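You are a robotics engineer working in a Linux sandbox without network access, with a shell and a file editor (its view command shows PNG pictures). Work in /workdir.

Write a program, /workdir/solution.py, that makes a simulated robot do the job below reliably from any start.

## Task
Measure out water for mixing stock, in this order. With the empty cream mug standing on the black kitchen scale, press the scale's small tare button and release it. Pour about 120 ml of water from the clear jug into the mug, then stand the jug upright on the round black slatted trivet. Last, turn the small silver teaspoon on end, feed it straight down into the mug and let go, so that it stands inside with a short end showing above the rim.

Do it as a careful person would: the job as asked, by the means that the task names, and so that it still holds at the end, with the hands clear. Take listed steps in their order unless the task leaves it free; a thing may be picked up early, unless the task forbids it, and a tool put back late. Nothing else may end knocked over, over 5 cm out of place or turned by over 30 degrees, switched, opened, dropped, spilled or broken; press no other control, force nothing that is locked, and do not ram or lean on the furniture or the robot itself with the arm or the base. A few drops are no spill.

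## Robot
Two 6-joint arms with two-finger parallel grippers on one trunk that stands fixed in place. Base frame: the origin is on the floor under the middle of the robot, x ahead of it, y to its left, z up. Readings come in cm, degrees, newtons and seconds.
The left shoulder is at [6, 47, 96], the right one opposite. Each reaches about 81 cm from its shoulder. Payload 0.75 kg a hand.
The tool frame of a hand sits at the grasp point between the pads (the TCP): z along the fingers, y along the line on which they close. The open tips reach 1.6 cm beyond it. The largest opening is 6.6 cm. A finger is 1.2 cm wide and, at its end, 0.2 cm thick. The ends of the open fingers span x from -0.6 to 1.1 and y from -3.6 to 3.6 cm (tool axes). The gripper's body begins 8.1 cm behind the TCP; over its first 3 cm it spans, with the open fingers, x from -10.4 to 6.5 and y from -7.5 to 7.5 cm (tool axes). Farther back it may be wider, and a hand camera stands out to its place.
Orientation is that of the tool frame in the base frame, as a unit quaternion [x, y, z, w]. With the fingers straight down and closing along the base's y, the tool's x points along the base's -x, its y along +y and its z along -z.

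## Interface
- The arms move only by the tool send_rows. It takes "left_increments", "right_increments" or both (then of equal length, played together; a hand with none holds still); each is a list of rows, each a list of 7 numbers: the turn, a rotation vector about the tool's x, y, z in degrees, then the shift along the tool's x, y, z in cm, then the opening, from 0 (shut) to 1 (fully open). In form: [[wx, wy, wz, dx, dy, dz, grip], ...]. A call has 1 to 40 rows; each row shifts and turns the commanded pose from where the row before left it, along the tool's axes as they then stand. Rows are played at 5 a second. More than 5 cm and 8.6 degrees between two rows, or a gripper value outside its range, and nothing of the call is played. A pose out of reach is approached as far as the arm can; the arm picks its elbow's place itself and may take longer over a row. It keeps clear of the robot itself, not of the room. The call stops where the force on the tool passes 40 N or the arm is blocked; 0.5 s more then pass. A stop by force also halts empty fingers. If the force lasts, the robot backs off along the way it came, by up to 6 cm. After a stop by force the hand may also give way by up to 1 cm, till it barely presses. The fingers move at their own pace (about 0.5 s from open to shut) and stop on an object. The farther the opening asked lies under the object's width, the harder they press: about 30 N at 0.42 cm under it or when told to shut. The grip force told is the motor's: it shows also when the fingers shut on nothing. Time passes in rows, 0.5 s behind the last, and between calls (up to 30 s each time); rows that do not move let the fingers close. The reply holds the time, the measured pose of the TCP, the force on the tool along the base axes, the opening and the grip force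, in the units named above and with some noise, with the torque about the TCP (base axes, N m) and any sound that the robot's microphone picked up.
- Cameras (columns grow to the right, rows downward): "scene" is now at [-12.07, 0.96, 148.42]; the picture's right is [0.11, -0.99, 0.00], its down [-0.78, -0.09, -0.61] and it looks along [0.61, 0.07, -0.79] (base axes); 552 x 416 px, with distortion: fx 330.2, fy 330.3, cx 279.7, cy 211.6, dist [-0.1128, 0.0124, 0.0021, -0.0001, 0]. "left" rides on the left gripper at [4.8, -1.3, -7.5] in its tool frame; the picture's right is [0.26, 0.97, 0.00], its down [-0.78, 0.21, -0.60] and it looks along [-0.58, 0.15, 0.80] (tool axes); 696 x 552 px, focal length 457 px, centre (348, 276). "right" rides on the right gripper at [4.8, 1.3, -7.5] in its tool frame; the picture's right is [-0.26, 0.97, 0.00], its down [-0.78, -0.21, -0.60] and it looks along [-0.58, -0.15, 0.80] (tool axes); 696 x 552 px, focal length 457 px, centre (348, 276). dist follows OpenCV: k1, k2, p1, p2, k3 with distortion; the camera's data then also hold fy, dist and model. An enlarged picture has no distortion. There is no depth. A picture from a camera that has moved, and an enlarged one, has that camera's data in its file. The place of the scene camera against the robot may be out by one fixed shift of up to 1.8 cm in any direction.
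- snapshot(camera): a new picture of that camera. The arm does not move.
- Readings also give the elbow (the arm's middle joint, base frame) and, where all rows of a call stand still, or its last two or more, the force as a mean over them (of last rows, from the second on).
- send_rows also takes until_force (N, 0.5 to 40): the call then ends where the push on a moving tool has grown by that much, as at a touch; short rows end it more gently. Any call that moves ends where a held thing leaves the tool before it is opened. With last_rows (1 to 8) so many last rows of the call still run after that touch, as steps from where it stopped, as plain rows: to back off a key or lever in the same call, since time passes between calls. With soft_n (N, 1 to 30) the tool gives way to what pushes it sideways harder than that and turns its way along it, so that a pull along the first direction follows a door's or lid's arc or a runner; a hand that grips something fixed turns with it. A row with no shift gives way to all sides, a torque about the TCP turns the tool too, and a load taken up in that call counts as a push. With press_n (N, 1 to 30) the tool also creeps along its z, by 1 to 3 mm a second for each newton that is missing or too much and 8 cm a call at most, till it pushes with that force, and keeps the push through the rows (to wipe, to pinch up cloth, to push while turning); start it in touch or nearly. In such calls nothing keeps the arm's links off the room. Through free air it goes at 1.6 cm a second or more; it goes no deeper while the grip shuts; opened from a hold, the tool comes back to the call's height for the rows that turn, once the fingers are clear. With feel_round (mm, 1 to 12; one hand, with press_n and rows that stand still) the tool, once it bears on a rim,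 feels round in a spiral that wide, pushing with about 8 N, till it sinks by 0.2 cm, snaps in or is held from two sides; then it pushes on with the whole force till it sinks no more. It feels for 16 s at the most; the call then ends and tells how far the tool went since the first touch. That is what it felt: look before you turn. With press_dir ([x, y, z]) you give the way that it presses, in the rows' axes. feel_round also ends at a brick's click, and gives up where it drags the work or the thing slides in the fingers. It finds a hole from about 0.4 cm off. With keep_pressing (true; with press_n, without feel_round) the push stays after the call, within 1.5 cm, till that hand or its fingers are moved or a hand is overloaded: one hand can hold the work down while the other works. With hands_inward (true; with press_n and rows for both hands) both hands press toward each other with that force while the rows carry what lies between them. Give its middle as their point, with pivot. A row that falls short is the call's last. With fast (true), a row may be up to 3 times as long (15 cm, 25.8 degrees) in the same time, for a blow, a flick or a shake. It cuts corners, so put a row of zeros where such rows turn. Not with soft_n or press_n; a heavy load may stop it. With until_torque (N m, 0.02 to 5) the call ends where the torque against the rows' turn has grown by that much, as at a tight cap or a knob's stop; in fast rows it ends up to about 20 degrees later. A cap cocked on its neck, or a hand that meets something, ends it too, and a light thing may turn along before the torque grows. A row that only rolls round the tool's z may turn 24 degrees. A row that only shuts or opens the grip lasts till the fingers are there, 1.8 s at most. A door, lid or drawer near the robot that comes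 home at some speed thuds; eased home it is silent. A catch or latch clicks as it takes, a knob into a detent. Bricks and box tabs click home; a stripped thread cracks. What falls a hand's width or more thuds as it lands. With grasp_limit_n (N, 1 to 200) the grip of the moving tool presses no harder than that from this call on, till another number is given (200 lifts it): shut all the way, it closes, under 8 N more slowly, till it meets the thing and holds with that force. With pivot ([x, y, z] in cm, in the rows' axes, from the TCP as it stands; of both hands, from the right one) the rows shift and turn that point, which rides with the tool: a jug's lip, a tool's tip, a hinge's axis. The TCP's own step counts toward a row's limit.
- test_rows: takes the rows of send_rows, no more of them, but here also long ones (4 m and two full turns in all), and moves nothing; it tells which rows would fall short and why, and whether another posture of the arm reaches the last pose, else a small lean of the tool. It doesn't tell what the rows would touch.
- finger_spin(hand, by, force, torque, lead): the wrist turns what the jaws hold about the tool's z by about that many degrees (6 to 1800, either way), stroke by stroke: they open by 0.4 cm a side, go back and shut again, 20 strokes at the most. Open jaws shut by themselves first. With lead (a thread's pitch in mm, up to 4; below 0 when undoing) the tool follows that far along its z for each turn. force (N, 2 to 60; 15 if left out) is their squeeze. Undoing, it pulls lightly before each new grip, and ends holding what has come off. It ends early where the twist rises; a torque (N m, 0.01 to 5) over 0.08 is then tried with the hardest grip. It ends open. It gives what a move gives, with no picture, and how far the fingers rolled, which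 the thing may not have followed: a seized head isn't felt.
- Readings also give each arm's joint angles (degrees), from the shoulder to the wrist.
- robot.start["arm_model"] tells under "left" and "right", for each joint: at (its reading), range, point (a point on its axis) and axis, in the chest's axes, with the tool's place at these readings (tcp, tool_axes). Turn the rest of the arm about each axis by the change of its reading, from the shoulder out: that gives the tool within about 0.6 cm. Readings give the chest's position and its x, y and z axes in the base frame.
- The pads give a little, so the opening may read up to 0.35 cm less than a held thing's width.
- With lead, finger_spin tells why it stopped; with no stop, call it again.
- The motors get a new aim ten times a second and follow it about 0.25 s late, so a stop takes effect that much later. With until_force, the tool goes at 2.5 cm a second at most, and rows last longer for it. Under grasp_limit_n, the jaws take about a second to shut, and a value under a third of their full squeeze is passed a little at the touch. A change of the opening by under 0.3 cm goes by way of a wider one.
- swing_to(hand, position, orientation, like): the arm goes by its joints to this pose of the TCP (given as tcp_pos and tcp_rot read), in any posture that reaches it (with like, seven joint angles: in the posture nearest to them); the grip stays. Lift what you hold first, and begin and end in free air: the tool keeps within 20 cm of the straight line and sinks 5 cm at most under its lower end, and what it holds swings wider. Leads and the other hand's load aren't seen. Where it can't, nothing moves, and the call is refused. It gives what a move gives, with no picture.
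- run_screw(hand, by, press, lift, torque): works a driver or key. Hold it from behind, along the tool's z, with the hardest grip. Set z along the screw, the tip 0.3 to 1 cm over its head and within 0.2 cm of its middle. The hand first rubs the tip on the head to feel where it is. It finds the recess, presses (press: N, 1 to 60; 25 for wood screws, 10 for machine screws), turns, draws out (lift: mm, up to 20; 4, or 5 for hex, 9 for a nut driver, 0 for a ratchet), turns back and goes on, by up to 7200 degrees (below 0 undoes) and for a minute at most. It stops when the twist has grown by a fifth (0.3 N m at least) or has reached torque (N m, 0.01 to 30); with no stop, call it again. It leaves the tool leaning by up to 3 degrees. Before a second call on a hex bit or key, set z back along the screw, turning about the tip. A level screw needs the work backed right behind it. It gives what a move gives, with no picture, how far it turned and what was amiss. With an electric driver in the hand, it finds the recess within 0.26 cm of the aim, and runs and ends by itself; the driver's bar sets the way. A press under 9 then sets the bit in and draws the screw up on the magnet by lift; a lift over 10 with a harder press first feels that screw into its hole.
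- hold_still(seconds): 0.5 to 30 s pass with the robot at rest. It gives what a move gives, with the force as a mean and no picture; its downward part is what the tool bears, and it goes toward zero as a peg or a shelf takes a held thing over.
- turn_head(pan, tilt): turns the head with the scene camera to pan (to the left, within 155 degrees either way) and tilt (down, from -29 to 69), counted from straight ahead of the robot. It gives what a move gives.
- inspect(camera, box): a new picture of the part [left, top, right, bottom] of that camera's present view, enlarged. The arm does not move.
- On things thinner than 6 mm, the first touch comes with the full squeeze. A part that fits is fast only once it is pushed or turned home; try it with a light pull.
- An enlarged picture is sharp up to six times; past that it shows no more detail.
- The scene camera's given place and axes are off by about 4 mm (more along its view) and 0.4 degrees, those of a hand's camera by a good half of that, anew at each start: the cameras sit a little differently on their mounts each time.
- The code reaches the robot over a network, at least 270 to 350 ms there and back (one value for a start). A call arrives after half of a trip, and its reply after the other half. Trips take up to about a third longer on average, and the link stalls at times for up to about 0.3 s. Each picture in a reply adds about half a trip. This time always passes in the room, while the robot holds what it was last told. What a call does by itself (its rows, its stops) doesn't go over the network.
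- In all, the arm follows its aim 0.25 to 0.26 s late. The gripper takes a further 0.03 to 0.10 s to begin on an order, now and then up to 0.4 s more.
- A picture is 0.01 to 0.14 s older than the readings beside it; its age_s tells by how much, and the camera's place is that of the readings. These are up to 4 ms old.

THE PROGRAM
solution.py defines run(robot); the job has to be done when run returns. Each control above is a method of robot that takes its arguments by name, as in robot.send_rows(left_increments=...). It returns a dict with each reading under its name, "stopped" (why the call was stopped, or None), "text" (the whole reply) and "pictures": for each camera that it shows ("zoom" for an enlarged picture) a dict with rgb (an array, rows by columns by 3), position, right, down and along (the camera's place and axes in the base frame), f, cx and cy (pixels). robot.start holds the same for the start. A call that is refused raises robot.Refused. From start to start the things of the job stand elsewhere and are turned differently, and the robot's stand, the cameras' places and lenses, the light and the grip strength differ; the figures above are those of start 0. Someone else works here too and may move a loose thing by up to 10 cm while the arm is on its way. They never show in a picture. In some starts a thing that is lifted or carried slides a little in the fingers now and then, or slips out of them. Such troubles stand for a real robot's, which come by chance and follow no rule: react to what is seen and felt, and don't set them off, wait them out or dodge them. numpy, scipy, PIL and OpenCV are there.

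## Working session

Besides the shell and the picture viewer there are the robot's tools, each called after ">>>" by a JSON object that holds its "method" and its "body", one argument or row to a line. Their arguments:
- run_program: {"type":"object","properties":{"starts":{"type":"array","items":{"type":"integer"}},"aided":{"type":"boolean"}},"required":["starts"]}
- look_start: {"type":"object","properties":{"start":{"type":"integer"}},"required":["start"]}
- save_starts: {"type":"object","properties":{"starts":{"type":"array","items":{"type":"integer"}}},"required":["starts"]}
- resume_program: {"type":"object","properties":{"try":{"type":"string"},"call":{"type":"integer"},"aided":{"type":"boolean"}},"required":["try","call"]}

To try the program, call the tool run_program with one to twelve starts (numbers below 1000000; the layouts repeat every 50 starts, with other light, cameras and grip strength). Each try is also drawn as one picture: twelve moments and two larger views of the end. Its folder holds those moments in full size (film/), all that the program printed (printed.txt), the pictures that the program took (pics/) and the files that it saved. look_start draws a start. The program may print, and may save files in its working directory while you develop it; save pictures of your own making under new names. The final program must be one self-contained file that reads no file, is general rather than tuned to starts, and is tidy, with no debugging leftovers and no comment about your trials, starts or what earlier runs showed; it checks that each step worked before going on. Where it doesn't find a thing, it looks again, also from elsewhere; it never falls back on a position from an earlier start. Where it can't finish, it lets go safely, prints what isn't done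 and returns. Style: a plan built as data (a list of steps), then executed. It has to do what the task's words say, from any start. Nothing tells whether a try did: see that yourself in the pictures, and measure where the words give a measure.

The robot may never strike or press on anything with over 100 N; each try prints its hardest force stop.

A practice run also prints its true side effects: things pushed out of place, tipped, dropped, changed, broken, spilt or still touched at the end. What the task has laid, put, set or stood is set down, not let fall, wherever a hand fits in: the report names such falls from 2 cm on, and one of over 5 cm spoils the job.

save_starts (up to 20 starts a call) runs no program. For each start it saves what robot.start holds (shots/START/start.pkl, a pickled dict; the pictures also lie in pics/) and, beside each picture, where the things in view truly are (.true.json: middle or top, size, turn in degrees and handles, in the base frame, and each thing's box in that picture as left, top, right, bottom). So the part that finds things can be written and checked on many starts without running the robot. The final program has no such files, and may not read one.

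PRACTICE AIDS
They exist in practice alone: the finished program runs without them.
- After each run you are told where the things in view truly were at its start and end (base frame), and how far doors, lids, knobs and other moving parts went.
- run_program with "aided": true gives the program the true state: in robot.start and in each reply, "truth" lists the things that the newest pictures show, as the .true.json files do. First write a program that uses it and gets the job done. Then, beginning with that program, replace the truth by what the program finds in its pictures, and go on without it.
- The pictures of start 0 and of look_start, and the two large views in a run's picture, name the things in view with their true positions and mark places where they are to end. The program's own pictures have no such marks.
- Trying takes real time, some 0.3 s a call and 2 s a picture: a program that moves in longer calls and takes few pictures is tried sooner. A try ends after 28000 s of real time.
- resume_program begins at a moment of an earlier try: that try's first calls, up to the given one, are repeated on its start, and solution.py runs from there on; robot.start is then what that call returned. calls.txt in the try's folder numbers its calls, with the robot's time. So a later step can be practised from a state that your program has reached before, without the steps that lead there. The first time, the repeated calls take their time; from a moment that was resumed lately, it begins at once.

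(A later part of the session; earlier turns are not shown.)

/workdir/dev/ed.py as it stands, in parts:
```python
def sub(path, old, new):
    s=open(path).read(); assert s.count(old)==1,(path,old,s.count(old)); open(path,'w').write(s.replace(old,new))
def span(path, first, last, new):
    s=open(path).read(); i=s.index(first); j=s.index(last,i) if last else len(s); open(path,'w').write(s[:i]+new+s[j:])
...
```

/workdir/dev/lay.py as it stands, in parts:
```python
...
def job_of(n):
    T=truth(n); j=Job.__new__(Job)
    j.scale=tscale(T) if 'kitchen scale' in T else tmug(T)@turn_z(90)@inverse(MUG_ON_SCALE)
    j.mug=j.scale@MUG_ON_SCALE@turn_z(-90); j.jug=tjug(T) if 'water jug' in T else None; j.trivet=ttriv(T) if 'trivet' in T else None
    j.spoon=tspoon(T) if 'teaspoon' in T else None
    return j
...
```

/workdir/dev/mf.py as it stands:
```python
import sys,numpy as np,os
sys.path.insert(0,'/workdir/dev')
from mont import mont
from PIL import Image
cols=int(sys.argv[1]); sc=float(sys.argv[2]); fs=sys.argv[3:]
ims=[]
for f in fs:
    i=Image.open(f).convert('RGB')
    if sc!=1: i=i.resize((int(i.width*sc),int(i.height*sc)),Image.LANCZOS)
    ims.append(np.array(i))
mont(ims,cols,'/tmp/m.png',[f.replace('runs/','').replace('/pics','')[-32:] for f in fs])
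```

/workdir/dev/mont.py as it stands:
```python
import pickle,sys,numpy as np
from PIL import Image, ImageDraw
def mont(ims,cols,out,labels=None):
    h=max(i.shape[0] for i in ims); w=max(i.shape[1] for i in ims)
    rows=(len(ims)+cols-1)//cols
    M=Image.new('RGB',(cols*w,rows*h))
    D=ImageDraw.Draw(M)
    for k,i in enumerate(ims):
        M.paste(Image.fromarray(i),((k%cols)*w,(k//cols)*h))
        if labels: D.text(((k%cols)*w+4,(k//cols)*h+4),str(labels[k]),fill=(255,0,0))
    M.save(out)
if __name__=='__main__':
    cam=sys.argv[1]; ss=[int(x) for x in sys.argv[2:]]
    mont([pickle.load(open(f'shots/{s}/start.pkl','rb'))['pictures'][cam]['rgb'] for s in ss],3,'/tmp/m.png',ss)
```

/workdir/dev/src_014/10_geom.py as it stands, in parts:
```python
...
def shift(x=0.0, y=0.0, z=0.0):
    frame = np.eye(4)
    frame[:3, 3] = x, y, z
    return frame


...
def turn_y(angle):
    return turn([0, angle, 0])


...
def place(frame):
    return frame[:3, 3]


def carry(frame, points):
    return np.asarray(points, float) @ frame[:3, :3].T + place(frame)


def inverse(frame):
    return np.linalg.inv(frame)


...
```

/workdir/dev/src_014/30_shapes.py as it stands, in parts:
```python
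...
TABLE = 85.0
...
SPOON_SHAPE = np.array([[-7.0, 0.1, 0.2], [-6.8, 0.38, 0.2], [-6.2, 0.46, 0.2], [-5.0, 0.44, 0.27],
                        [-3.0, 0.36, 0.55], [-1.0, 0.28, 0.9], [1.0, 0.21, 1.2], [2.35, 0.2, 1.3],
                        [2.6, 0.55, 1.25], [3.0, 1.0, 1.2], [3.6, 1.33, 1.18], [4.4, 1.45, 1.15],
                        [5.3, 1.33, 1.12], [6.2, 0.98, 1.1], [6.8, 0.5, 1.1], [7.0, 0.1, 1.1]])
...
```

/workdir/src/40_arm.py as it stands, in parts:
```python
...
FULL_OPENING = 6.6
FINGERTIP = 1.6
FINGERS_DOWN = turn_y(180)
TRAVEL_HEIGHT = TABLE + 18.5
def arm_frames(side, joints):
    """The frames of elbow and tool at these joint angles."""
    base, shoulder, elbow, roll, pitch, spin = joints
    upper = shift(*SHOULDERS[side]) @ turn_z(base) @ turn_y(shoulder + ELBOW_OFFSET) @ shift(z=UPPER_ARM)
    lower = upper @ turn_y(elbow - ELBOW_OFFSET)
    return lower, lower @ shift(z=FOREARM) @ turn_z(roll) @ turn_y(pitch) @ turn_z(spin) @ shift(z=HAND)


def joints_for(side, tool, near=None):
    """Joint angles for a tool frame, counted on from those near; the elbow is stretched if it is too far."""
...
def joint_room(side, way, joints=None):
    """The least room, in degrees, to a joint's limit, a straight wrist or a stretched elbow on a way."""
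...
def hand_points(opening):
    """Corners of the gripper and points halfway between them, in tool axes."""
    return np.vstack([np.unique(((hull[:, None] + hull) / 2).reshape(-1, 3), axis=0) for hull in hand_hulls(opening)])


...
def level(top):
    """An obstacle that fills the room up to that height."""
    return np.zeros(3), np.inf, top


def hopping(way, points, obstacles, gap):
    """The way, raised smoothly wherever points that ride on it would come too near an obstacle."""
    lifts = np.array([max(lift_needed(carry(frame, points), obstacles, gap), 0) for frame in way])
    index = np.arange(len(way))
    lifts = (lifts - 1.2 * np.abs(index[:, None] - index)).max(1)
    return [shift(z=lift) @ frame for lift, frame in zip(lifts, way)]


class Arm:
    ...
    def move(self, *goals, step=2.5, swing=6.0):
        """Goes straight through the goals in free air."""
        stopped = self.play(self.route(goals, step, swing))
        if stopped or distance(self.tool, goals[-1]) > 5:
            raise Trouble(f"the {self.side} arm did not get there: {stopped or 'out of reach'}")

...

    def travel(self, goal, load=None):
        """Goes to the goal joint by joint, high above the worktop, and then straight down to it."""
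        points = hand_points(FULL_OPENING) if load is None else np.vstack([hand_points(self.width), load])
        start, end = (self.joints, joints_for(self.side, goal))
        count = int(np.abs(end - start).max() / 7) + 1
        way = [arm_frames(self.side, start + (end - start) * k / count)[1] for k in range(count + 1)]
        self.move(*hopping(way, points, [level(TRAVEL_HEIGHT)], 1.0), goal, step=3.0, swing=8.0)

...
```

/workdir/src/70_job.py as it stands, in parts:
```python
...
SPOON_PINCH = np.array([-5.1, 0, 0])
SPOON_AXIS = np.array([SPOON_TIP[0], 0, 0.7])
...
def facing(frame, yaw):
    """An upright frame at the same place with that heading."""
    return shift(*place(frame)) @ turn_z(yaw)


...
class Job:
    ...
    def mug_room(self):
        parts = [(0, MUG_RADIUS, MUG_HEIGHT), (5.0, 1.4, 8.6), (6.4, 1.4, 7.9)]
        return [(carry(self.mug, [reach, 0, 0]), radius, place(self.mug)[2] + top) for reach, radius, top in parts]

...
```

```bash
cd /workdir; cat dev/t5.py; awk '/=== lift the jug/{f=1} /=== pick up/{f=0} f' runs/024_start25/log.txt | cut -c1-235 | grep -v weigh | head -90
```

```text
import re,glob,sys,numpy as np
np.set_printoptions(precision=1,suppress=True)
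for d in sorted(glob.glob('runs/01[234]_start*')+glob.glob('runs/024_start*'),key=lambda d:(int(d.split('start')[1]),d)):
    L=open(d+'/log.txt').read().split('\n'); on=False; out=[]; ws=[]; last={}
    for l in L:
        if '=== pour' in l: on=True
        if '=== pick' in l: on=False
        if not on: continue
        m=re.search(r'\[\s*(\d+) .*fit#\d+ jug m=([\d.]+).*moved \[([^]]*)\] \[([^]]*)\]',l)
        if m:
            k=int(m[1]); v=(float(m[2]),np.array(m[3].split(),float),np.array(m[4].split(),float))
            if k not in last or v[0]>last[k][0]+0.05: last[k]=v
        m=re.search(r'right rows.* w ([\d.]+)',l)
        if m and float(m[1])<2.5 and (not ws or abs(ws[-1]-float(m[1]))>0.05): ws.append(float(m[1]))
    print(d[5:],'|',' '.join(f"{v[2][0]:.0f},{v[2][1]:.0f},{v[2][2]:.0f}({np.linalg.norm(v[1]):.1f})" for v in last.values()),'| w',ws)
[ 42  88.1] === lift the jug
[ 43  96.3]   right rows 25 pos [23.19, -25.15, 99.04] F [-2.3, 1.7, 6.2] w 6.6 q [92.0, 0.4, 0.0, 133.7, -63.7, 91.2, 137.6]  
[ 44  97.4]   right rows 1 pos [23.26, -25.22, 98.4] F [-2.7, 3.1, 4.1] w 6.6 q [91.8, 1.0, 0.0, 134.4, -63.8, 90.2, 138.2]  
[ 45  98.5]   right rows 1 pos [23.36, -25.3, 98.31] F [-1.5, 0.6, 0.0] w 6.6 q [91.5, 1.0, 0.0, 134.5, -63.9, 90.0, 138.2]  
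[ 46  99.5]   right rows 1 pos [23.44, -25.31, 98.37] F [0.2, -5.2, -4.3] w 6.6 q [91.3, 1.0, 0.0, 134.4, -64.0, 90.0, 137.8]  
[ 47  99.5] fit#12 jug m=0.59 at [ 36.5 -19.9  84.9] yaw -105 lean 1 moved [ 0.2  0.7 -0.2] [0.8 0.7 2.3] ctr [ 35.9 -21.5  92.1] | water jug:[36.0, -21.8, 92.2] yaw -107.0 tilt 0 z [85.0, 99.5]
[ 48 102.6]   right rows 6 pos [27.73, -27.39, 96.85] F [-0.4, 12.6, -5.7] w 6.6 q [82.3, -0.3, 0.0, 141.1, -73.4, 81.1, 141.2]  
[ 49 103.6]   right rows 1 pos [27.76, -27.62, 96.74] F [-0.9, 11.7, -5.1] w 6.6 q [82.2, -0.5, 0.0, 141.6, -73.6, 80.9, 141.6]  
[ 50 103.6] fit#13 jug m=0.56 at [ 36.4 -19.9  85. ] yaw -105 lean 1 moved [-0.  -0.1 -0. ] [-0.1  0.3  0.3] ctr [ 35.8 -21.6  92.2] | water jug:[36.0, -21.8, 92.2] yaw -107.0 tilt 0 z [85.0, 99.5]
[ 51 106.4]   right rows 4 pos [30.67, -28.54, 96.37] F [-2.0, 2.2, 6.3] w 2.99 q [75.0, -0.5, 0.0, 142.7, -79.4, 76.1, 143.1]  
[ 52 107.4]   right rows 1 pos [30.62, -28.63, 95.84] F [1.8, 1.9, 5.9] w 2.99 q [75.1, 0.5, 0.0, 143.1, -79.6, 76.0, 143.8]  
[ 53 109.5]   right rows 6 pos [35.08, -29.84, 94.11] F [-7.3, -6.0, 4.6] w 2.99 q [64.2, 4.6, 0.0, 143.4, -90.5, 69.4, 147.1]  
[ 54 110.6]   right rows 1 pos [35.34, -29.9, 94.07] F [-7.7, -7.7, 2.7] w 2.99 q [63.5, 4.7, 0.0, 143.0, -90.4, 69.0, 146.4]  
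[ 55 111.6]   right rows 1 pos [35.42, -29.8, 94.13] F [-6.9, -9.1, 1.9] w 2.99 q [63.5, 4.8, 0.0, 142.5, -90.1, 69.0, 146.1]  
[ 56 113.3]   right rows 3 pos [35.44, -29.79, 94.17] F [-4.6, -8.2, 2.6] w 0.48 q [63.5, 4.8, 0.0, 142.3, -89.8, 69.1, 146.5]  
[ 57 115.5]   right rows 7 pos [35.38, -30.34, 96.63] F [5.2, 12.7, -14.3] w 0.44 q [63.0, -1.2, 0.0, 142.5, -88.2, 68.6, 140.8]  
[ 58 115.5] fit#14 jug m=0.73 at [ 35.9 -21.7  87.4] yaw -108 lean 5 moved [0.2 0.1 0.5] [-3.1 -4.  -0.4] ctr [ 36.  -22.9  94.7] | water jug:[36.4, -22.6, 94.3] yaw -107.0 tilt 4 z [86.4, 102.3]
[ 58 115.5] fit#15 jug m=0.74 at [ 35.8 -21.7  87.4] yaw -108 lean 5 moved [0.2 0.2 0.6] [-3.5 -4.4 -0.8] ctr [ 35.9 -22.9  94.8] | water jug:[36.4, -22.6, 94.3] yaw -107.0 tilt 4 z [86.4, 102.3]
[ 58 115.5] === pour 120 ml into the mug
[ 59 115.5] fit#16 panel m=0.71 at [36.1  1.7 85. ] yaw -0 lean 0 moved [ 0. -0.  0.] [ 0.  0. -0.]  | kitchen scale:[36.3, 2.0, 85.9] yaw -90.0 tilt 0 z [85.0, 86.8]
[ 60 115.5] fit#17 mug m=0.54 at [37.9  1.7 86.8] yaw -0 lean 0 moved [-0.  0.  0.] [0. 0. 0.]  | mug:[38.1, 0.2, 91.5] yaw -90.0 tilt 0 z [86.8, 96.3]
[ 61 126.9]   right rows 36 pos [42.11, -15.7, 112.32] F [-5.4, -13.9, -9.0] w 0.44 q [60.4, -1.1, 0.0, 108.8, -86.1, 53.2, 71.5]  
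[ 64 126.9] fit#18 mug m=0.56 at [37.9  1.7 86.8] yaw -90 lean 0 moved [0. 0. 0.] [0. 0. 0.]  | mug:[38.1, 0.2, 91.5] yaw -90.0 tilt 0 z [86.8, 96.3]
[ 65 126.9] fit#19 jug m=0.39 at [ 38.8 -14.2  99.1] yaw -80 lean 33 moved [-0.5 -0.8 -0.9] [-5.   1.8  0.2] ctr [ 38.9 -11.6 106.1] | water jug:[39.2, -11.3, 105.8] yaw -77.0 tilt 35 z [94.0, 117.6]
[ 65 126.9] fit#20 jug m=0.54 at [ 38.1 -14.4  99.1] yaw -83 lean 36 moved [-0.  -0.7 -1. ] [-13.6   0.6  -1.9] ctr [ 39.2 -11.5 105.9] | water jug:[39.2, -11.3, 105.8] yaw -77.0 tilt 35 z [94.0, 117.6]
[ 66 132.8]   right rows 8 pos [42.32, -12.8, 111.35] F [-0.7, 0.6, 1.8] w 0.44 q [60.2, 2.1, 0.0, 113.7, -108.1, 49.8, 84.1]  
[ 68 132.8] fit#21 mug m=0.57 at [37.9  1.7 86.8] yaw -90 lean 0 moved [-0.  0.  0.] [0. 0. 0.]  | mug:[38.1, 0.2, 91.5] yaw -90.0 tilt 0 z [86.8, 96.3]
[ 69 132.8] fit#22 jug m=0.61 at [ 40.5 -13.2  97.6] yaw -79 lean 41 moved [-0.1  0.   0. ] [ 0.1 -0.7  1.1] ctr [ 39.9  -9.7 104.2] | water jug:[40.1, -9.4, 103.9] yaw -75.0 tilt 40 z [92.6, 115.2]
[ 69 132.8] fit#23 jug m=0.61 at [ 40.4 -13.2  97.7] yaw -76 lean 41 moved [0.2 0.1 0.1] [ 0.1 -0.9  3.4] ctr [ 39.9  -9.7 104.3] | water jug:[40.1, -9.4, 103.9] yaw -75.0 tilt 40 z [92.6, 115.2]
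[ 70 137.0]   right rows 3 pos [42.36, -12.72, 110.55] F [-1.5, -5.5, -1.5] w 0.44 q [60.4, 3.2, 0.0, 114.0, -108.5, 50.9, 80.9]  
[ 72 137.0] fit#24 mug m=0.55 at [37.9  1.7 86.8] yaw -90 lean 0 moved [-0. -0.  0.] [0. 0. 0.]  | mug:[38.1, 0.2, 91.5] yaw -90.0 tilt 0 z [86.8, 96.3]
[ 73 137.0] fit#25 jug m=0.62 at [ 40.7 -14.2  97. ] yaw -79 lean 46 moved [0.  0.1 0.1] [-0.1 -0.3  0.9] ctr [ 40.  -10.2 103.2] | water jug:[40.3, -9.9, 102.9] yaw -75.0 tilt 45 z [91.4, 114.3]
[ 73 137.0] fit#26 jug m=0.63 at [ 40.6 -14.2  97. ] yaw -76 lean 46 moved [0.3 0.1 0.2] [-0.1 -0.4  2.8] ctr [ 40.  -10.2 103.3] | water jug:[40.3, -9.9, 102.9] yaw -75.0 tilt 45 z [91.4, 114.3]
[ 74 141.0]   right rows 2 pos [42.06, -12.29, 110.36] F [-5.2, -14.5, -6.2] w 0.44 q [61.5, 4.1, 0.0, 113.2, -107.5, 52.6, 77.3]  
[ 76 141.0] fit#27 mug m=0.54 at [37.9  1.7 86.8] yaw -90 lean 0 moved [-0.  0.  0.] [0. 0. 0.]  | mug:[38.1, 0.2, 91.5] yaw -90.0 tilt 0 z [86.8, 96.3]
[ 77 141.0] fit#28 jug m=0.63 at [ 40.6 -14.3  96.9] yaw -78 lean 49 moved [0.1 0.1 0.1] [0.2 0.4 0.6] ctr [ 39.9 -10.  103. ] | water jug:[40.2, -9.8, 102.6] yaw -76.0 tilt 48 z [91.1, 114.0]
[ 77 141.0] fit#29 jug m=0.64 at [ 40.7 -14.3  96.8] yaw -76 lean 48 moved [ 0.5  0.1 -0.1] [0.2 0.7 2.2] ctr [ 40.  -10.  102.9] | water jug:[40.2, -9.8, 102.6] yaw -76.0 tilt 48 z [91.1, 114.0]
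[ 78 145.0]   right rows 2 pos [41.92, -11.93, 110.73] F [-5.7, -14.4, -5.4] w 0.44 q [62.2, 4.7, 0.0, 112.3, -107.2, 54.1, 75.0]  
[ 80 146.5]   right rows 1 pos [41.93, -11.75, 110.8] F [-5.8, -14.1, -6.0] w 0.44 q [62.4, 5.1, 0.0, 111.8, -107.2, 54.4, 73.1]  
[ 82 148.0]   right rows 1 pos [41.87, -11.47, 110.72] F [-4.9, -15.0, -5.4] w 0.44 q [62.7, 5.5, 0.0, 111.3, -106.7, 54.5, 72.1]  
[ 84 149.5]   right rows 1 pos [41.82, -11.34, 110.84] F [-5.6, -13.9, -7.3] w 0.44 q [62.9, 5.5, 0.0, 110.9, -106.2, 54.5, 70.8]  
[ 86 151.0]   right rows 1 pos [41.9, -11.26, 110.91] F [-6.0, -14.6, -5.9] w 0.44 q [62.9, 5.7, 0.0, 110.7, -106.1, 54.7, 70.2]  
[ 88 152.6]   right rows 1 pos [41.71, -11.05, 110.98] F [-5.3, -14.8, -6.8] w 0.44 q [63.3, 5.9, 0.0, 110.4, -106.2, 55.1, 68.8]  
[ 90 154.4]   right rows 1 pos [41.82, -10.99, 111.01] F [-6.8, -14.4, -6.3] w 0.44 q [63.3, 6.1, 0.0, 109.7, -105.1, 55.1, 66.9]  
[ 92 155.9]   right rows 1 pos [41.69, -10.65, 110.98] F [-6.6, -11.1, -7.0] w 0.44 q [63.6, 6.4, 0.0, 109.4, -105.0, 55.2, 66.4]  
[ 96 158.4]   right rows 1 pos [41.71, -10.6, 111.05] F [-4.5, -13.9, -4.2] w 0.44 q [63.6, 6.5, 0.0, 109.2, -105.0, 55.2, 65.8]  
[ 99 160.5]   right rows 1 pos [41.65, -10.46, 111.24] F [-5.5, -15.0, -6.2] w 0.44 q [63.8, 6.5, 0.0, 108.8, -105.0, 55.4, 64.0]  
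[104 163.4]   right rows 1 pos [41.69, -10.19, 111.2] F [-4.7, -13.7, -6.2] w 0.44 q [63.9, 7.0, 0.0, 108.3, -104.9, 55.4, 63.4]  
[109 166.3]   right rows 1 pos [41.61, -10.14, 111.27] F [-4.7, -15.1, -5.6] w 0.44 q [64.2, 7.1, 0.0, 107.7, -103.4, 55.7, 61.4]  
[115 169.9]   right rows 1 pos [41.66, -10.03, 111.25] F [-5.4, -14.4, -4.8] w 0.44 q [64.3, 7.4, 0.0, 107.4, -103.5, 56.1, 60.9]  
[123 174.6]   right rows 1 pos [41.5, -9.77, 111.47] F [-2.4, -7.0, -2.8] w 0.44 q [64.6, 7.5, 0.0, 107.2, -104.1, 56.2, 60.5]  
[130 178.6]   right rows 1 pos [41.48, -9.6, 111.41] F [-2.7, -2.8, -4.0] w 0.44 q [64.6, 7.5, 0.0, 107.1, -104.1, 55.7, 60.2]  
[133 180.7]   right rows 1 pos [41.52, -9.68, 111.24] F [-2.8, -6.0, -3.5] w 0.44 q [64.6, 7.6, 0.0, 107.1, -103.5, 55.7, 59.6]  
[136 183.1]   right rows 3 pos [42.21, -11.05, 111.72] F [6.9, 17.4, -6.8] w 0.44 q [62.7, 5.7, 0.0, 108.5, -103.9, 53.9, 66.9]  
[139 191.9]   right rows 26 pos [44.14, -23.8, 109.99] F [10.5, 13.0, -6.9] w 0.44 q [44.9, -8.9, 0.0, 131.8, -130.5, 43.9, 143.9]  
[139 191.9] === stand the jug on the trivet
[140 196.3]   right rows 18 pos [59.92, -24.11, 100.84] F [-12.5, -8.6, -0.6] w 0.44 q [34.4, 25.3, 0.0, 104.8, -131.3, 50.6, 150.2]  
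[141 196.3] fit#30 jug m=0.62 at [ 58.9 -14.8  91.3] yaw -93 lean 1 moved [-0.1  0.   0.4] [1.1 0.  0.8] ctr [ 58.7 -16.6  98.5] | water jug:[59.3, -16.3, 98.2] yaw -92.0 tilt 3 z [90.5, 106.0]
[141 196.3] fit#31 jug m=0.63 at [ 58.8 -14.8  91.3] yaw -93 lean 1 moved [-0.1  0.   0.5] [1.2 0.1 1.1] ctr [ 58.6 -16.6  98.6] | water jug:[59.3, -16.3, 98.2] yaw -92.0 tilt 3 z [90.5, 106.0]
[142 196.3] fit#32 trivet m=0.61 at [ 59.4 -15.1  85. ] yaw -12 lean 0 moved [0.1 0.  0. ] [0. 0. 0.]  | trivet:[59.5, -14.6, 85.9] yaw 82.0 tilt 0 z [85.0, 86.8]
[143 200.7]   right rows 6 pos [60.52, -24.35, 97.69] F [-11.4, -9.4, 1.5] w 0.44 q [34.5, 29.9, 0.0, 103.4, -130.0, 52.8, 149.8]  
[144 202.3]   right rows 4 pos [60.53, -24.23, 96.81] F [-11.5, -9.1, 3.9] w 0.44 q [34.7, 31.6, 0.0, 103.2, -130.9, 54.8, 152.4]  
[145 207.1]   right rows 20 pos [60.55, -24.03, 96.77] F [-5.7, -4.8, 5.9] w 0.44 q [34.8, 31.9, 0.0, 103.1, -131.7, 55.3, 153.4]  
[146 208.7]   right rows 3 pos [60.56, -24.03, 96.76] F [-6.1, -5.5, 2.8] w 3.03 q [34.8, 32.0, 0.0, 103.0, -131.6, 55.3, 154.1]  
[147 211.0]   right rows 7 pos [51.81, -23.25, 98.09] F [10.9, 7.5, -7.9] w 3.03 q [43.8, 21.6, 0.0, 118.5, -124.7, 62.5, 153.6]  
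[148 218.7]   right rows 34 pos [27.53, -45.47, 116.92] F [1.5, 0.6, -8.4] w 3.03 q [3.3, -23.4, 0.0, 91.9, 1.0, 111.1, 3.8]  
[149 218.7] fit#33 jug m=0.54 at [ 60.2 -14.9  86.8] yaw -93 lean 0 moved [0.1 0.  0. ] [ 0.   0.  -0.6] ctr [ 60.1 -16.5  94. ] | water jug:[60.3, -16.0, 94.0] yaw -93.0 tilt 0 z [86.8, 101.3]
[150 218.7] fit#34 trivet m=0.53 at [ 59.4 -15.1  85. ] yaw -12 lean 0 moved [-0. -0.  0.] [0. 0. 0.]  | trivet:[59.5, -14.6, 85.9] yaw 82.0 tilt 0 z [85.0, 86.8]
```

```bash
cd /workdir; cp -r src dev/src_028; cat dev/ed.py; python3 - <<'P'
exec(open('dev/ed.py').read())
span(A,'    def travel(self, goal, load=None):','        self.move(*hopping(way, points, [level(TRAVEL_HEIGHT)], 1.0), goal, step=3.0, swing=8.0)',
'''    def travel(self, goal, load=None, obstacles=(level(TRAVEL_HEIGHT),), gap=1.0):
        """Goes to the goal joint by joint, above the obstacles, and then straight down to it."""
        points = hand_points(FULL_OPENING) if load is None else np.vstack([hand_points(self.width), load])
        start, end = (self.joints, joints_for(self.side, goal))
        count = int(np.abs(end - start).max() / 7) + 1
        way = [arm_frames(self.side, start + (end - start) * k / count)[1] for k in range(count + 1)]
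        self.move(*hopping(way, points, obstacles, gap), goal, step=3.0, swing=8.0)''')
P
grep -n "def travel" -A9 src/40_arm.py
cat > dev/t7.py <<'P'
__name__='x'
exec(open('dev/lay.py').read())
def sim(start,goal,points,room,gap):
    a,b=start,joints_for('left',goal); n=int(np.abs(b-a).max()/7)+1
    way=[arm_frames('left',a+(b-a)*k/n)[1] for k in range(n+1)]
    return hopping(way,points,room,gap),b
for n in range(40):
    j=job_of(n)
    if j.spoon is None: continue
    pinch=shift(*SPOON_PINCH)@FINGERS_DOWN@shift(z=-FINGERTIP); inh=inverse(pinch)
    def tool_at(yaw,h): return facing(j.mug,yaw)@shift(0.5,0,h)@turn_y(90)@shift(*-SPOON_AXIS)@pinch
    yaw=max(range(70,126,5),key=lambda yaw:min(joint_room('left',[tool_at(yaw,12.5),tool_at(yaw,0.7),tool_at(yaw,0.7)@shift(z=-6)]),22)-abs(yaw-95)/10)
    room=[*j.mug_room(),*[(carry(j.scale,[x,0,0]),10.0,86.8) for x in(-4,4)],level(TABLE),(carry(j.scale,[113,0,0]),100,TRAVEL_HEIGHT-3)]
    load=carry(inh,SPOON_SHAPE); pts=np.vstack([hand_points(0.8),load])
    t0=shift(z=3.5)@j.spoon@pinch
    g1=shift(-3,20)@tool_at(yaw,2.5)
    w1,q=sim(joints_for('left',t0),g1,pts,room,3.5)
    w2,q2=sim(q,tool_at(yaw,13),pts,room,3.5)
    C=np.array([place(w@inh) for w in w1+w2]); low=np.array([carry(w,load)[:,2].min() for w in w1+w2])-85
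    print(n,yaw,len(w1),len(w2),'room',round(joint_room('left',w1+w2)),'xrel',(C[:,0].min()-j.scale[0,3]).round(),(C[:,0].max()-j.scale[0,3]).round(),'low',low[::3].round().astype(int))
P
python3 dev/t7.py
```

```text
def sub(path, old, new):
    s=open(path).read(); assert s.count(old)==1,(path,old,s.count(old)); open(path,'w').write(s.replace(old,new))
def span(path, first, last, new):
    s=open(path).read(); i=s.index(first); j=s.index(last,i) if last else len(s); open(path,'w').write(s[:i]+new+s[j:])
A='src/40_arm.py'; J='src/70_job.py'; C='src/50_cell.py'; F='src/60_find.py'; S='src/30_shapes.py'; V='src/20_view.py'; PL='src/80_plan.py'
164:    def travel(self, goal, load=None, obstacles=(level(TRAVEL_HEIGHT),), gap=1.0):
165-        """Goes to the goal joint by joint, above the obstacles, and then straight down to it."""
166-        points = hand_points(FULL_OPENING) if load is None else np.vstack([hand_points(self.width), load])
167-        start, end = (self.joints, joints_for(self.side, goal))
168-        count = int(np.abs(end - start).max() / 7) + 1
169-        way = [arm_frames(self.side, start + (end - start) * k / count)[1] for k in range(count + 1)]
170-        self.move(*hopping(way, points, obstacles, gap), goal, step=3.0, swing=8.0)        self.move(*hopping(way, points, [level(TRAVEL_HEIGHT)], 1.0), goal, step=3.0, swing=8.0)
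171-
172-    def touch_down(self, newtons):
173-        """Creeps straight down, by 2 cm or so, till the fingers bear on something with that force."""Traceback (most recent call last):
  File "/workdir/dev/t7.py", line 2, in <module>
    exec(open('dev/lay.py').read())
    ~~~~^^^^^^^^^^^^^^^^^^^^^^^^^^^
  File "<string>", line 1, in <module>
  File "<string>", line 3, in <module>
  File "<string>", line 170
    self.move(*hopping(way, points, obstacles, gap), goal, step=3.0, swing=8.0)        self.move(*hopping(way, points, [level(TRAVEL_HEIGHT)], 1.0), goal, step=3.0, swing=8.0)
                                                                                       ^^^^
SyntaxError: invalid syntax
```

```bash
cd /workdir; python3 - <<'P'
exec(open('dev/ed.py').read())
sub(A,'        self.move(*hopping(way, points, [level(TRAVEL_HEIGHT)], 1.0), goal, step=3.0, swing=8.0)','')
P
python3 dev/t7.py
```

```text
0 95 15 7 room 33 xrel -7.0 3.0 low [ 4  4  4  4  4  4  8 16]
1 95 15 7 room 37 xrel -13.0 3.0 low [ 4  4  4  4  4  4  8 16]
2 95 33 6 room -4 xrel -6.0 3.0 low [ 4  4  4  4  4  5  6  7  5  4  4  4 11]
3 95 16 6 room 39 xrel -9.0 3.0 low [ 4  4  4  4  4  4  7 16]
4 95 15 6 room 34 xrel -16.0 2.0 low [ 4  4  4  4  4  4 11]
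5 95 20 6 room 0 xrel -7.0 2.0 low [10  7  4  4  4  4  4  6 14]
6 95 14 6 room 33 xrel -11.0 2.0 low [ 4  4  4  4  4  6 14]
7 95 23 6 room 37 xrel -1.0 3.0 low [ 9  5  4  4  4  4  4  4  5 14]
8 95 15 6 room 38 xrel -10.0 3.0 low [ 4  4  4  4  4  4 11]
9 95 14 6 room 36 xrel -14.0 3.0 low [ 4  4  4  4  4  5 14]
10 95 30 6 room 12 xrel -1.0 4.0 low [10  7  4  4  4  6  7  6  4  4  4 10]
11 95 16 6 room 32 xrel -13.0 3.0 low [ 4  4  4  4  4  4  7 16]
12 95 20 6 room 6 xrel -8.0 3.0 low [ 9  4  4  4  4  4  4  5 14]
13 95 16 6 room 38 xrel -11.0 3.0 low [ 4  4  4  4  4  4  7 16]
14 95 21 6 room -2 xrel -14.0 3.0 low [ 4  4  4  4  4  4  4  4 11]
15 95 17 6 room 31 xrel -6.0 3.0 low [ 4  4  4  4  4  4  5 14]
16 95 16 6 room 38 xrel -9.0 3.0 low [ 4  4  4  4  4  4  7 16]
17 95 14 6 room 36 xrel -9.0 3.0 low [ 4  4  4  4  4  5 14]
18 95 22 6 room 15 xrel -1.0 9.0 low [19 15 12 12 11  6  4  4  7 16]
19 95 20 7 room 8 xrel -8.0 3.0 low [10  6  4  4  4  4  4  5 11]
20 95 13 7 room 27 xrel -14.0 3.0 low [ 4  4  4  4  4  7 15]
21 95 19 6 room 11 xrel -8.0 2.0 low [ 5  4  4  4  4  4  4  7 16]
22 95 31 6 room 3 xrel -1.0 7.0 low [18 13 10  9  7  6  8  7  5  4  4  7 16]
23 95 25 7 room 35 xrel -1.0 4.0 low [ 9  8  4  4  5  5  4  4  4  6 15]
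24 95 14 6 room 36 xrel -11.0 3.0 low [ 4  4  4  4  4  5 14]
25 95 16 6 room 42 xrel -7.0 3.0 low [ 4  4  4  4  4  4  7 16]
26 95 15 6 room 32 xrel -6.0 4.0 low [ 8  4  4  4  4  4 11]
27 95 19 6 room 14 xrel -11.0 3.0 low [ 4  4  4  4  4  4  4  7 16]
28 95 27 6 room 37 xrel -6.0 3.0 low [ 4  4  4  4  5  7  5  4  4  4 11]
29 95 19 6 room 16 xrel -12.0 3.0 low [ 5  4  4  4  4  4  4  7 16]
30 95 20 6 room 1 xrel -6.0 2.0 low [11  9  6  4  4  4  4  6 14]
31 95 24 7 room 35 xrel -2.0 3.0 low [ 4  4  4  4  6  5  4  4  4  8 16]
32 95 15 7 room 36 xrel -10.0 3.0 low [ 4  4  4  4  4  4  8 16]
33 95 16 6 room 30 xrel -8.0 5.0 low [ 4  4  4  4  4  4  7 16]
34 95 25 7 room 37 xrel -8.0 3.0 low [ 4  4  4  4  5  5  4  4  4  6 15]
35 95 15 6 room 38 xrel -9.0 3.0 low [ 5  4  4  4  4  4 11]
36 95 19 6 room 12 xrel -13.0 3.0 low [ 5  4  4  4  4  4  4  7 16]
37 95 16 6 room 37 xrel -7.0 3.0 low [ 4  4  4  4  4  4  7 16]
38 95 29 6 room 28 xrel -1.0 4.0 low [10  9  6  4  4  6  6  4  4  4  6 14]
39 95 23 7 room 28 xrel -2.0 3.0 low [ 4  4  4  4  4  4  4  4  5 11]
```

```bash
cd /workdir; python3 dev/mf.py 2 1.4 runs/024_start32/fit043_panel.jpg runs/024_start32/fit044_mug.jpg
```

```text
(no output)
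```

View /tmp/m.png

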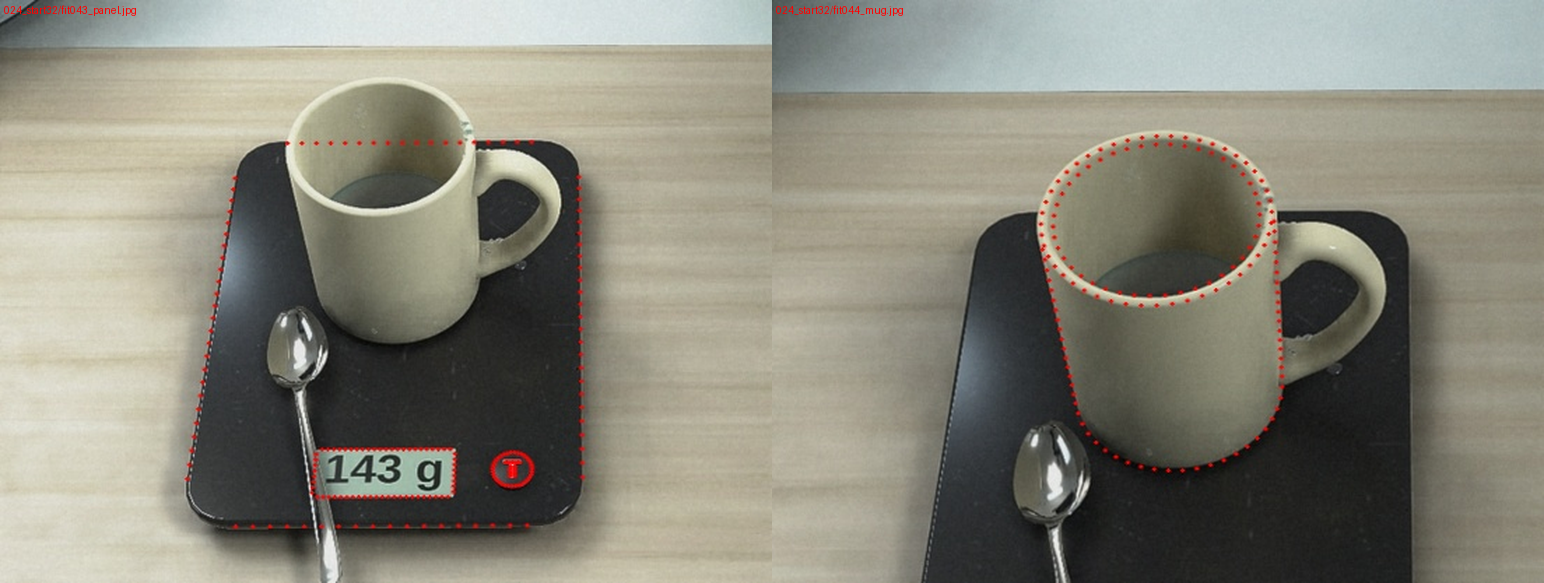

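```bash
cd /workdir; python3 - <<'P'
import pickle
F=pickle.load(open('runs/024_start32/fits.pkl','rb'))
for k,v in F[44]['T'].items(): print(k,v)
P
python3 dev/mf.py 4 0.85 $(for s in 12 16 20 31 33 34 35 36 37 39 25; do ls runs/024_start$s/fit*_mug.jpg | tail -3 | head -1; done)
```

```text
kitchen scale tare button {'name': 'kitchen scale tare button', 'centre': [25.4, 2.6, 86.9], 'handles': [[25.4, 2.6, 87.1]], 'moves': 'slides', 'axis': [0.0, 0.0, -1.0], 'now': -0.0, 'shut_open': [0.0, 0.2]}
water jug {'name': 'water jug', 'centre': [51.6, -27.0, 94.0], 'size': [17.3, 12.0, 14.5], 'yaw': -95.0, 'tilt': 0, 'foot_top_z': [86.8, 101.3], 'handles': [[50.9, -35.0, 94.8]]}
mug {'name': 'mug', 'centre': [35.8, 6.3, 91.5], 'size': [11.6, 7.8, 9.5], 'yaw': -90.0, 'tilt': 0, 'foot_top_z': [86.8, 96.3], 'handles': [[35.8, 0.9, 92.3]]}
trivet {'name': 'trivet', 'centre': [51.2, -25.5, 85.9], 'size': [18.0, 18.0, 1.8], 'yaw': -161.0, 'tilt': 0, 'foot_top_z': [85.0, 86.8]}
teaspoon {'name': 'teaspoon', 'centre': [26.8, 11.3, 87.4], 'size': [14.0, 2.9, 1.4], 'yaw': 11.0, 'tilt': 13, 'foot_top_z': [86.3, 88.5], 'handles': [[24.9, 11.0, 87.3]]}
kitchen scale {'name': 'kitchen scale', 'centre': [34.0, 8.1, 85.9], 'size': [17.0, 22.0, 1.8], 'yaw': -90.0, 'tilt': 0, 'foot_top_z': [85.0, 86.8]}
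heat knob {'name': 'heat knob', 'centre': [48.0, 40.8, 88.2], 'handles': [[47.5, 40.8, 88.2]], 'moves': 'turns', 'axis': [-1.0, 0.0, 0.0], 'pivot': [49.3, 40.8, 88.2], 'now': -0.0, 'shut_open': [0.0, -250.0]}
cooking pot {'name': 'cooking pot', 'centre': [65.0, 40.0, 97.3], 'size': [32.3, 24.4, 9.8], 'yaw': -105.0, 'tilt': 0, 'foot_top_z': [92.4, 102.2], 'handles': [[69.0, 55.0, 100.8], [61.0, 25.0, 100.8]]}
sponge {'name': 'sponge', 'centre': [59.0, -60.0, 92.6], 'corners': [[62.0, -64.5, 91.3], [62.0, -55.5, 91.3], [56.0, -55.5, 91.3], [56.0, -64.5, 93.9]], 'top_z': 94.2}
packet drawer {'name': 'packet drawer', 'centre': [42.6, 9.5, 73.7], 'handles': [[20.4, 9.5, 75.3]], 'moves': 'slides', 'axis': [-1.0, 0.0, 0.0], 'now': 0.0, 'shut_open': [0.0, 33.0]}
fork {'name': 'fork', 'centre': [72.5, 3.1, 86.1], 'size': [19.5, 2.5, 2.2], 'yaw': -82.0, 'tilt': 0, 'foot_top_z': [85.0, 87.2], 'handles': [[72.1, 5.8, 85.7]]}
serving bowl {'name': 'serving bowl', 'centre': [81.0, -18.4, 89.2], 'size': [19.0, 18.7, 8.5], 'yaw': -90.0, 'tilt': 0, 'foot_top_z': [85.0, 93.5]}
kettle switch {'name': 'kettle switch', 'centre': [84.3, -65.8, 94.8], 'handles': [[83.9, -66.0, 95.2]], 'moves': 'turns', 'axis': [0.5, -0.87, 0.0], 'pivot': [87.7, -63.8, 94.8], 'now': 0.0, 'shut_open': [0.0, 14.0]}
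hot plate {'name': 'hot plate', 'centre': [63.6, 40.8, 88.7], 'size': [27.4, 28.6, 7.4], 'yaw': -90.0, 'tilt': 0, 'foot_top_z': [85.0, 92.4]}
shrimp {'name': 'shrimp', 'centre': [69.3, 43.4, 93.4], 'size': [6.2, 2.8, 1.0], 'yaw': -87.0, 'tilt': 0, 'foot_top_z': [92.9, 93.9]}
sausage slice {'name': 'sausage slice', 'centre': [70.6, 45.6, 93.8], 'size': [4.1, 2.1, 1.9], 'yaw': -43.0, 'tilt': 14, 'foot_top_z': [92.7, 95.0]}
red onion wedge {'name': 'red onion wedge', 'centre': [75.8, 25.7, 86.0], 'size': [3.9, 3.1, 1.9], 'yaw': 148.0, 'tilt': 1, 'foot_top_z': [85.0, 87.0]}
tomato half {'name': 'tomato half', 'centre': [75.6, 21.6, 86.1], 'corners': [[78.1, 21.8, 86.6], [76.4, 24.0, 86.6], [73.0, 21.0, 86.8], [74.3, 19.3, 86.8]], 'top_z': 86.9}
utensil drawer {'name': 'utensil drawer', 'centre': [42.6, 70.5, 73.7], 'handles': [[20.4, 70.5, 75.3]], 'moves': 'slides', 'axis': [-1.0, 0.0, 0.0], 'now': 0.0, 'shut_open': [0.0, 33.0]}
```

View /tmp/m.png

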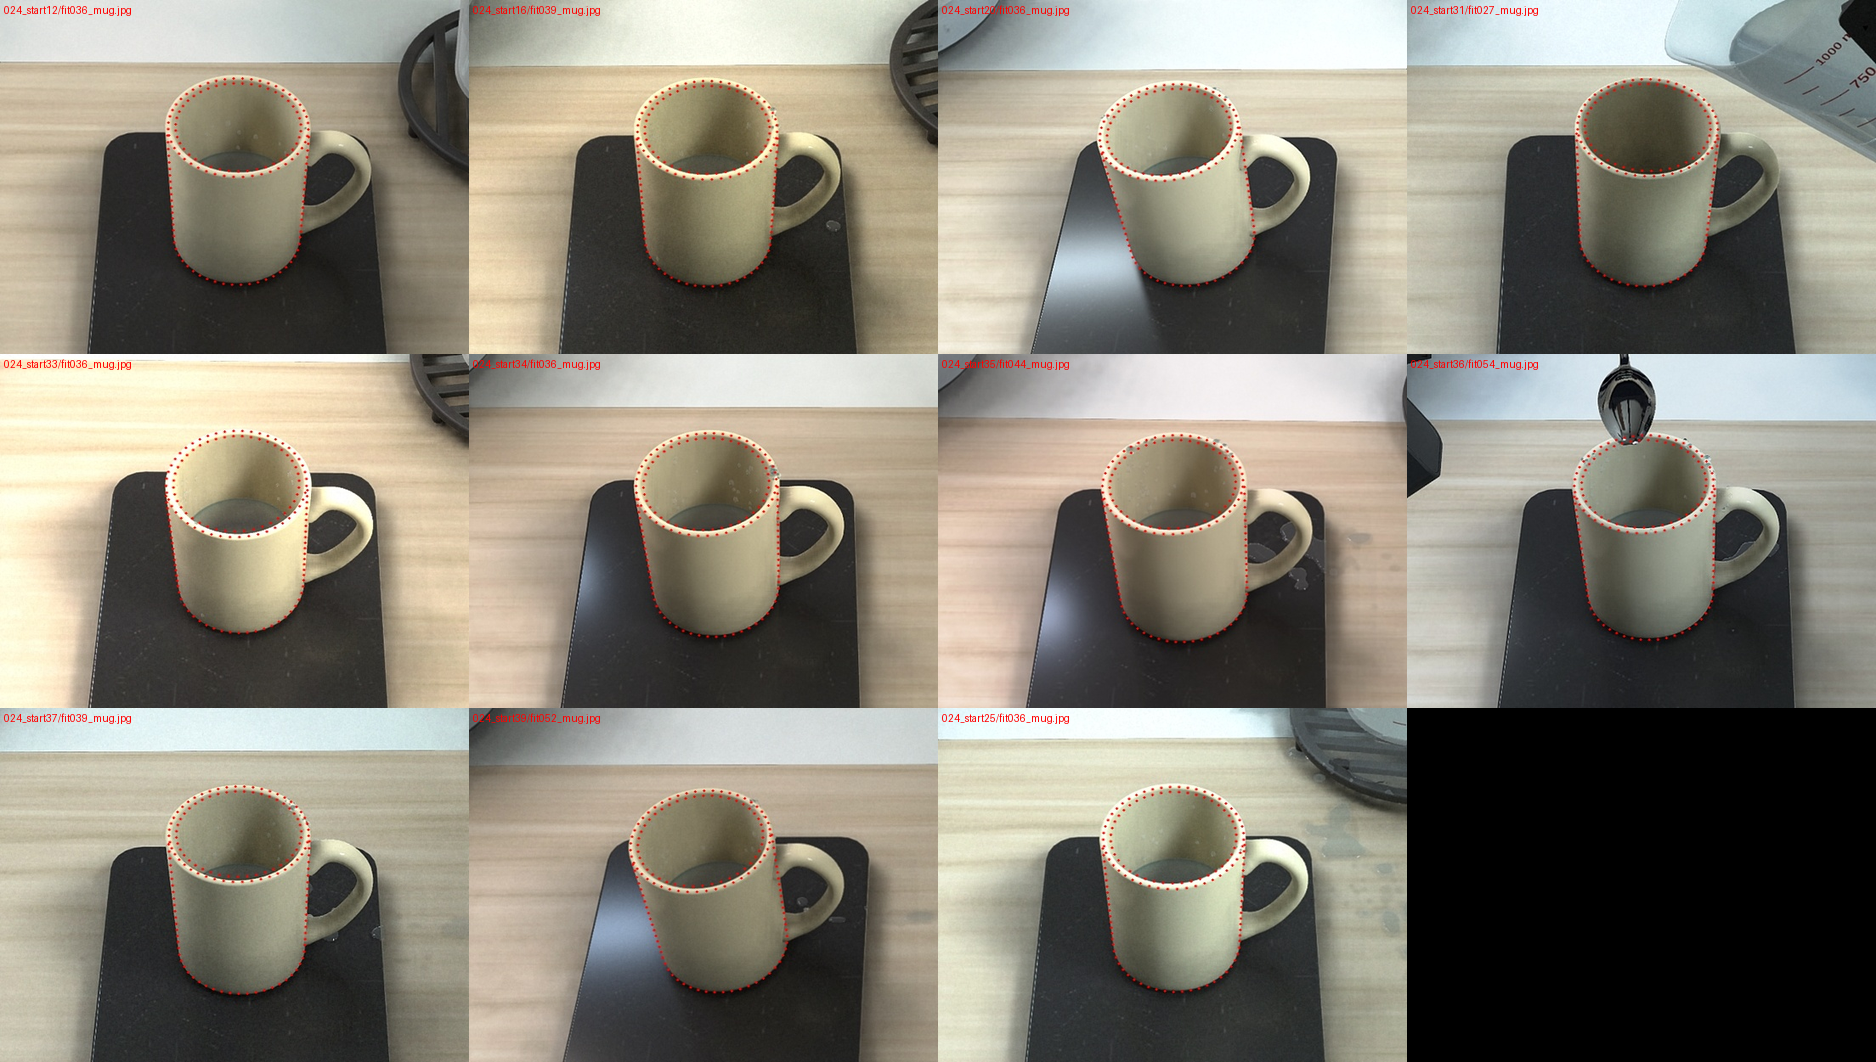

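```bash
cd /workdir; for s in 12 33 34 31 20 16 32 37 39 36 35; do echo "## $s"; awk '/=== pour/{f=1} /=== stand the jug/{f=0} f' runs/024_start$s/log.txt | grep -E "weigh|right rows" | awk '{ if ($0 ~ /weigh/) printf "%s ", $NF; else printf "| "}'; echo; done; ls runs/024_start35/film; grep -E "===" runs/024_start35/log.txt
```

```text
## 12
| 0 0 | 0 | 0 | 0 | 0 | 0 | 0 | 0 | 0 | 0 | 8 11 12 | 19 22 | 32 36 38 | 49 54 58 62 65 68 71 73 | 79 82 85 87 89 91 92 | 96 98 99 | 103 104 | 109 111 112 | 116 117 | 121 | 120 | 
## 33
| 0 0 | 0 | 0 | 0 | 0 | 0 | 0 | 0 | 0 | 0 | 12 16 19 | 29 33 36 | 46 51 55 59 62 65 67 | 73 75 | 81 84 86 89 91 92 | 97 100 102 103 | 107 108 | 110 112 114 116 117 | 119 122 | 123 | 
## 34
| 0 0 | 0 | 0 | 0 | 0 | 0 | 0 | 0 | 0 | 0 | 11 14 17 | 24 26 | 35 39 41 | 54 60 65 69 73 76 79 81 83 86 88 90 92 94 95 | 97 97 | 99 99 | 101 102 | 106 108 109 | 111 114 116 118 120 | 118 | 
## 31
| 0 0 | 0 | 0 | 0 | 0 | 0 | 0 | 0 | 0 | 0 | 10 13 16 | 23 26 | 37 41 45 48 51 53 | 62 66 70 72 | 80 82 84 85 | 90 93 96 98 99 | 103 104 | 107 110 112 114 116 117 | 122 | 121 | 
## 20
| | 0 0 | 0 | 0 | 0 | 0 | 0 | 0 | 0 | 0 | 0 | 6 10 12 | 19 22 | 34 37 | 50 56 60 64 68 71 74 76 | 82 83 | 90 93 95 97 99 101 102 | 107 108 | 112 114 115 | 118 119 | 118 | 
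## 16
| 0 0 | 0 | 0 | 0 | 0 | 0 | 0 | 0 | 0 | 0 | 8 13 17 20 | 27 29 | 36 40 43 46 49 52 54 | 59 61 | 69 74 78 81 84 87 89 92 93 | 99 101 103 104 | 106 107 | 109 111 112 | 115 117 118 | 117 | 
## 32
| 0 0 | 0 | 0 | 0 | 0 | 0 | 0 | 0 | 0 | 0 | 10 13 15 | 23 26 | 36 39 | 53 60 65 69 73 76 78 | 84 86 88 89 | 94 95 | 99 101 102 | 106 109 110 | 115 118 | 119 | 
## 37
| 0 0 | 0 | 0 | 0 | 0 | 0 | 0 | 0 | 0 | 0 | 0 | 3 8 12 14 | 22 24 | 33 39 43 47 50 53 56 57 | 63 64 | 71 74 76 | 83 86 89 91 93 95 96 | 101 102 | 106 107 | 110 112 113 | 117 118 | 118 | 
## 39
| 0 0 | 0 | 0 | 0 | 0 | 0 | 0 | 0 | 0 | 2 6 8 | 11 15 17 | 24 28 30 | 40 45 49 52 55 58 60 | 66 68 | 76 79 83 86 88 91 93 95 97 99 100 | 104 106 108 110 111 | 113 114 | 116 116 | 118 119 | 116 | 
## 36
| | 0 0 | 0 | 0 | 0 | 0 | 0 | 0 | 0 | 0 | 2 6 9 | 16 19 | 32 36 39 | 49 52 57 61 64 68 71 74 76 | 81 83 85 87 88 | 91 93 93 | 96 97 | 102 105 108 110 112 113 | 117 118 | 117 | 
## 35
| | 0 0 | 0 | 0 | 0 | 0 | 0 | 0 | 0 | 0 | 3 6 8 | 14 18 20 | 28 30 | 38 43 47 50 53 55 | 64 67 70 72 | 79 82 84 86 88 89 | 95 97 98 | 104 105 | 110 112 114 116 117 | 121 | 121 | 
00_0s.png
01_15s.png
02_37s.png
03_61s.png
04_80s.png
05_104s.png
06_130s.png
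07_161s.png
08_196s.png
09_222s.png
10_267s.png
11_299s.png
[  0   0.0] === find the things
[ 12  18.2] === tare the scale
[ 29  50.4] === turn the jug's handle towards the hand
[ 42  80.3] === lift the jug
[ 56 104.1] === pour 120 ml into the mug
[135 177.5] === stand the jug on the trivet
[149 204.9] === pick up the teaspoon
[164 232.6] === pick up the teaspoon
[183 261.2] === stand the teaspoon in the mug
[207 298.7] === confirm that the teaspoon is in the mug
```

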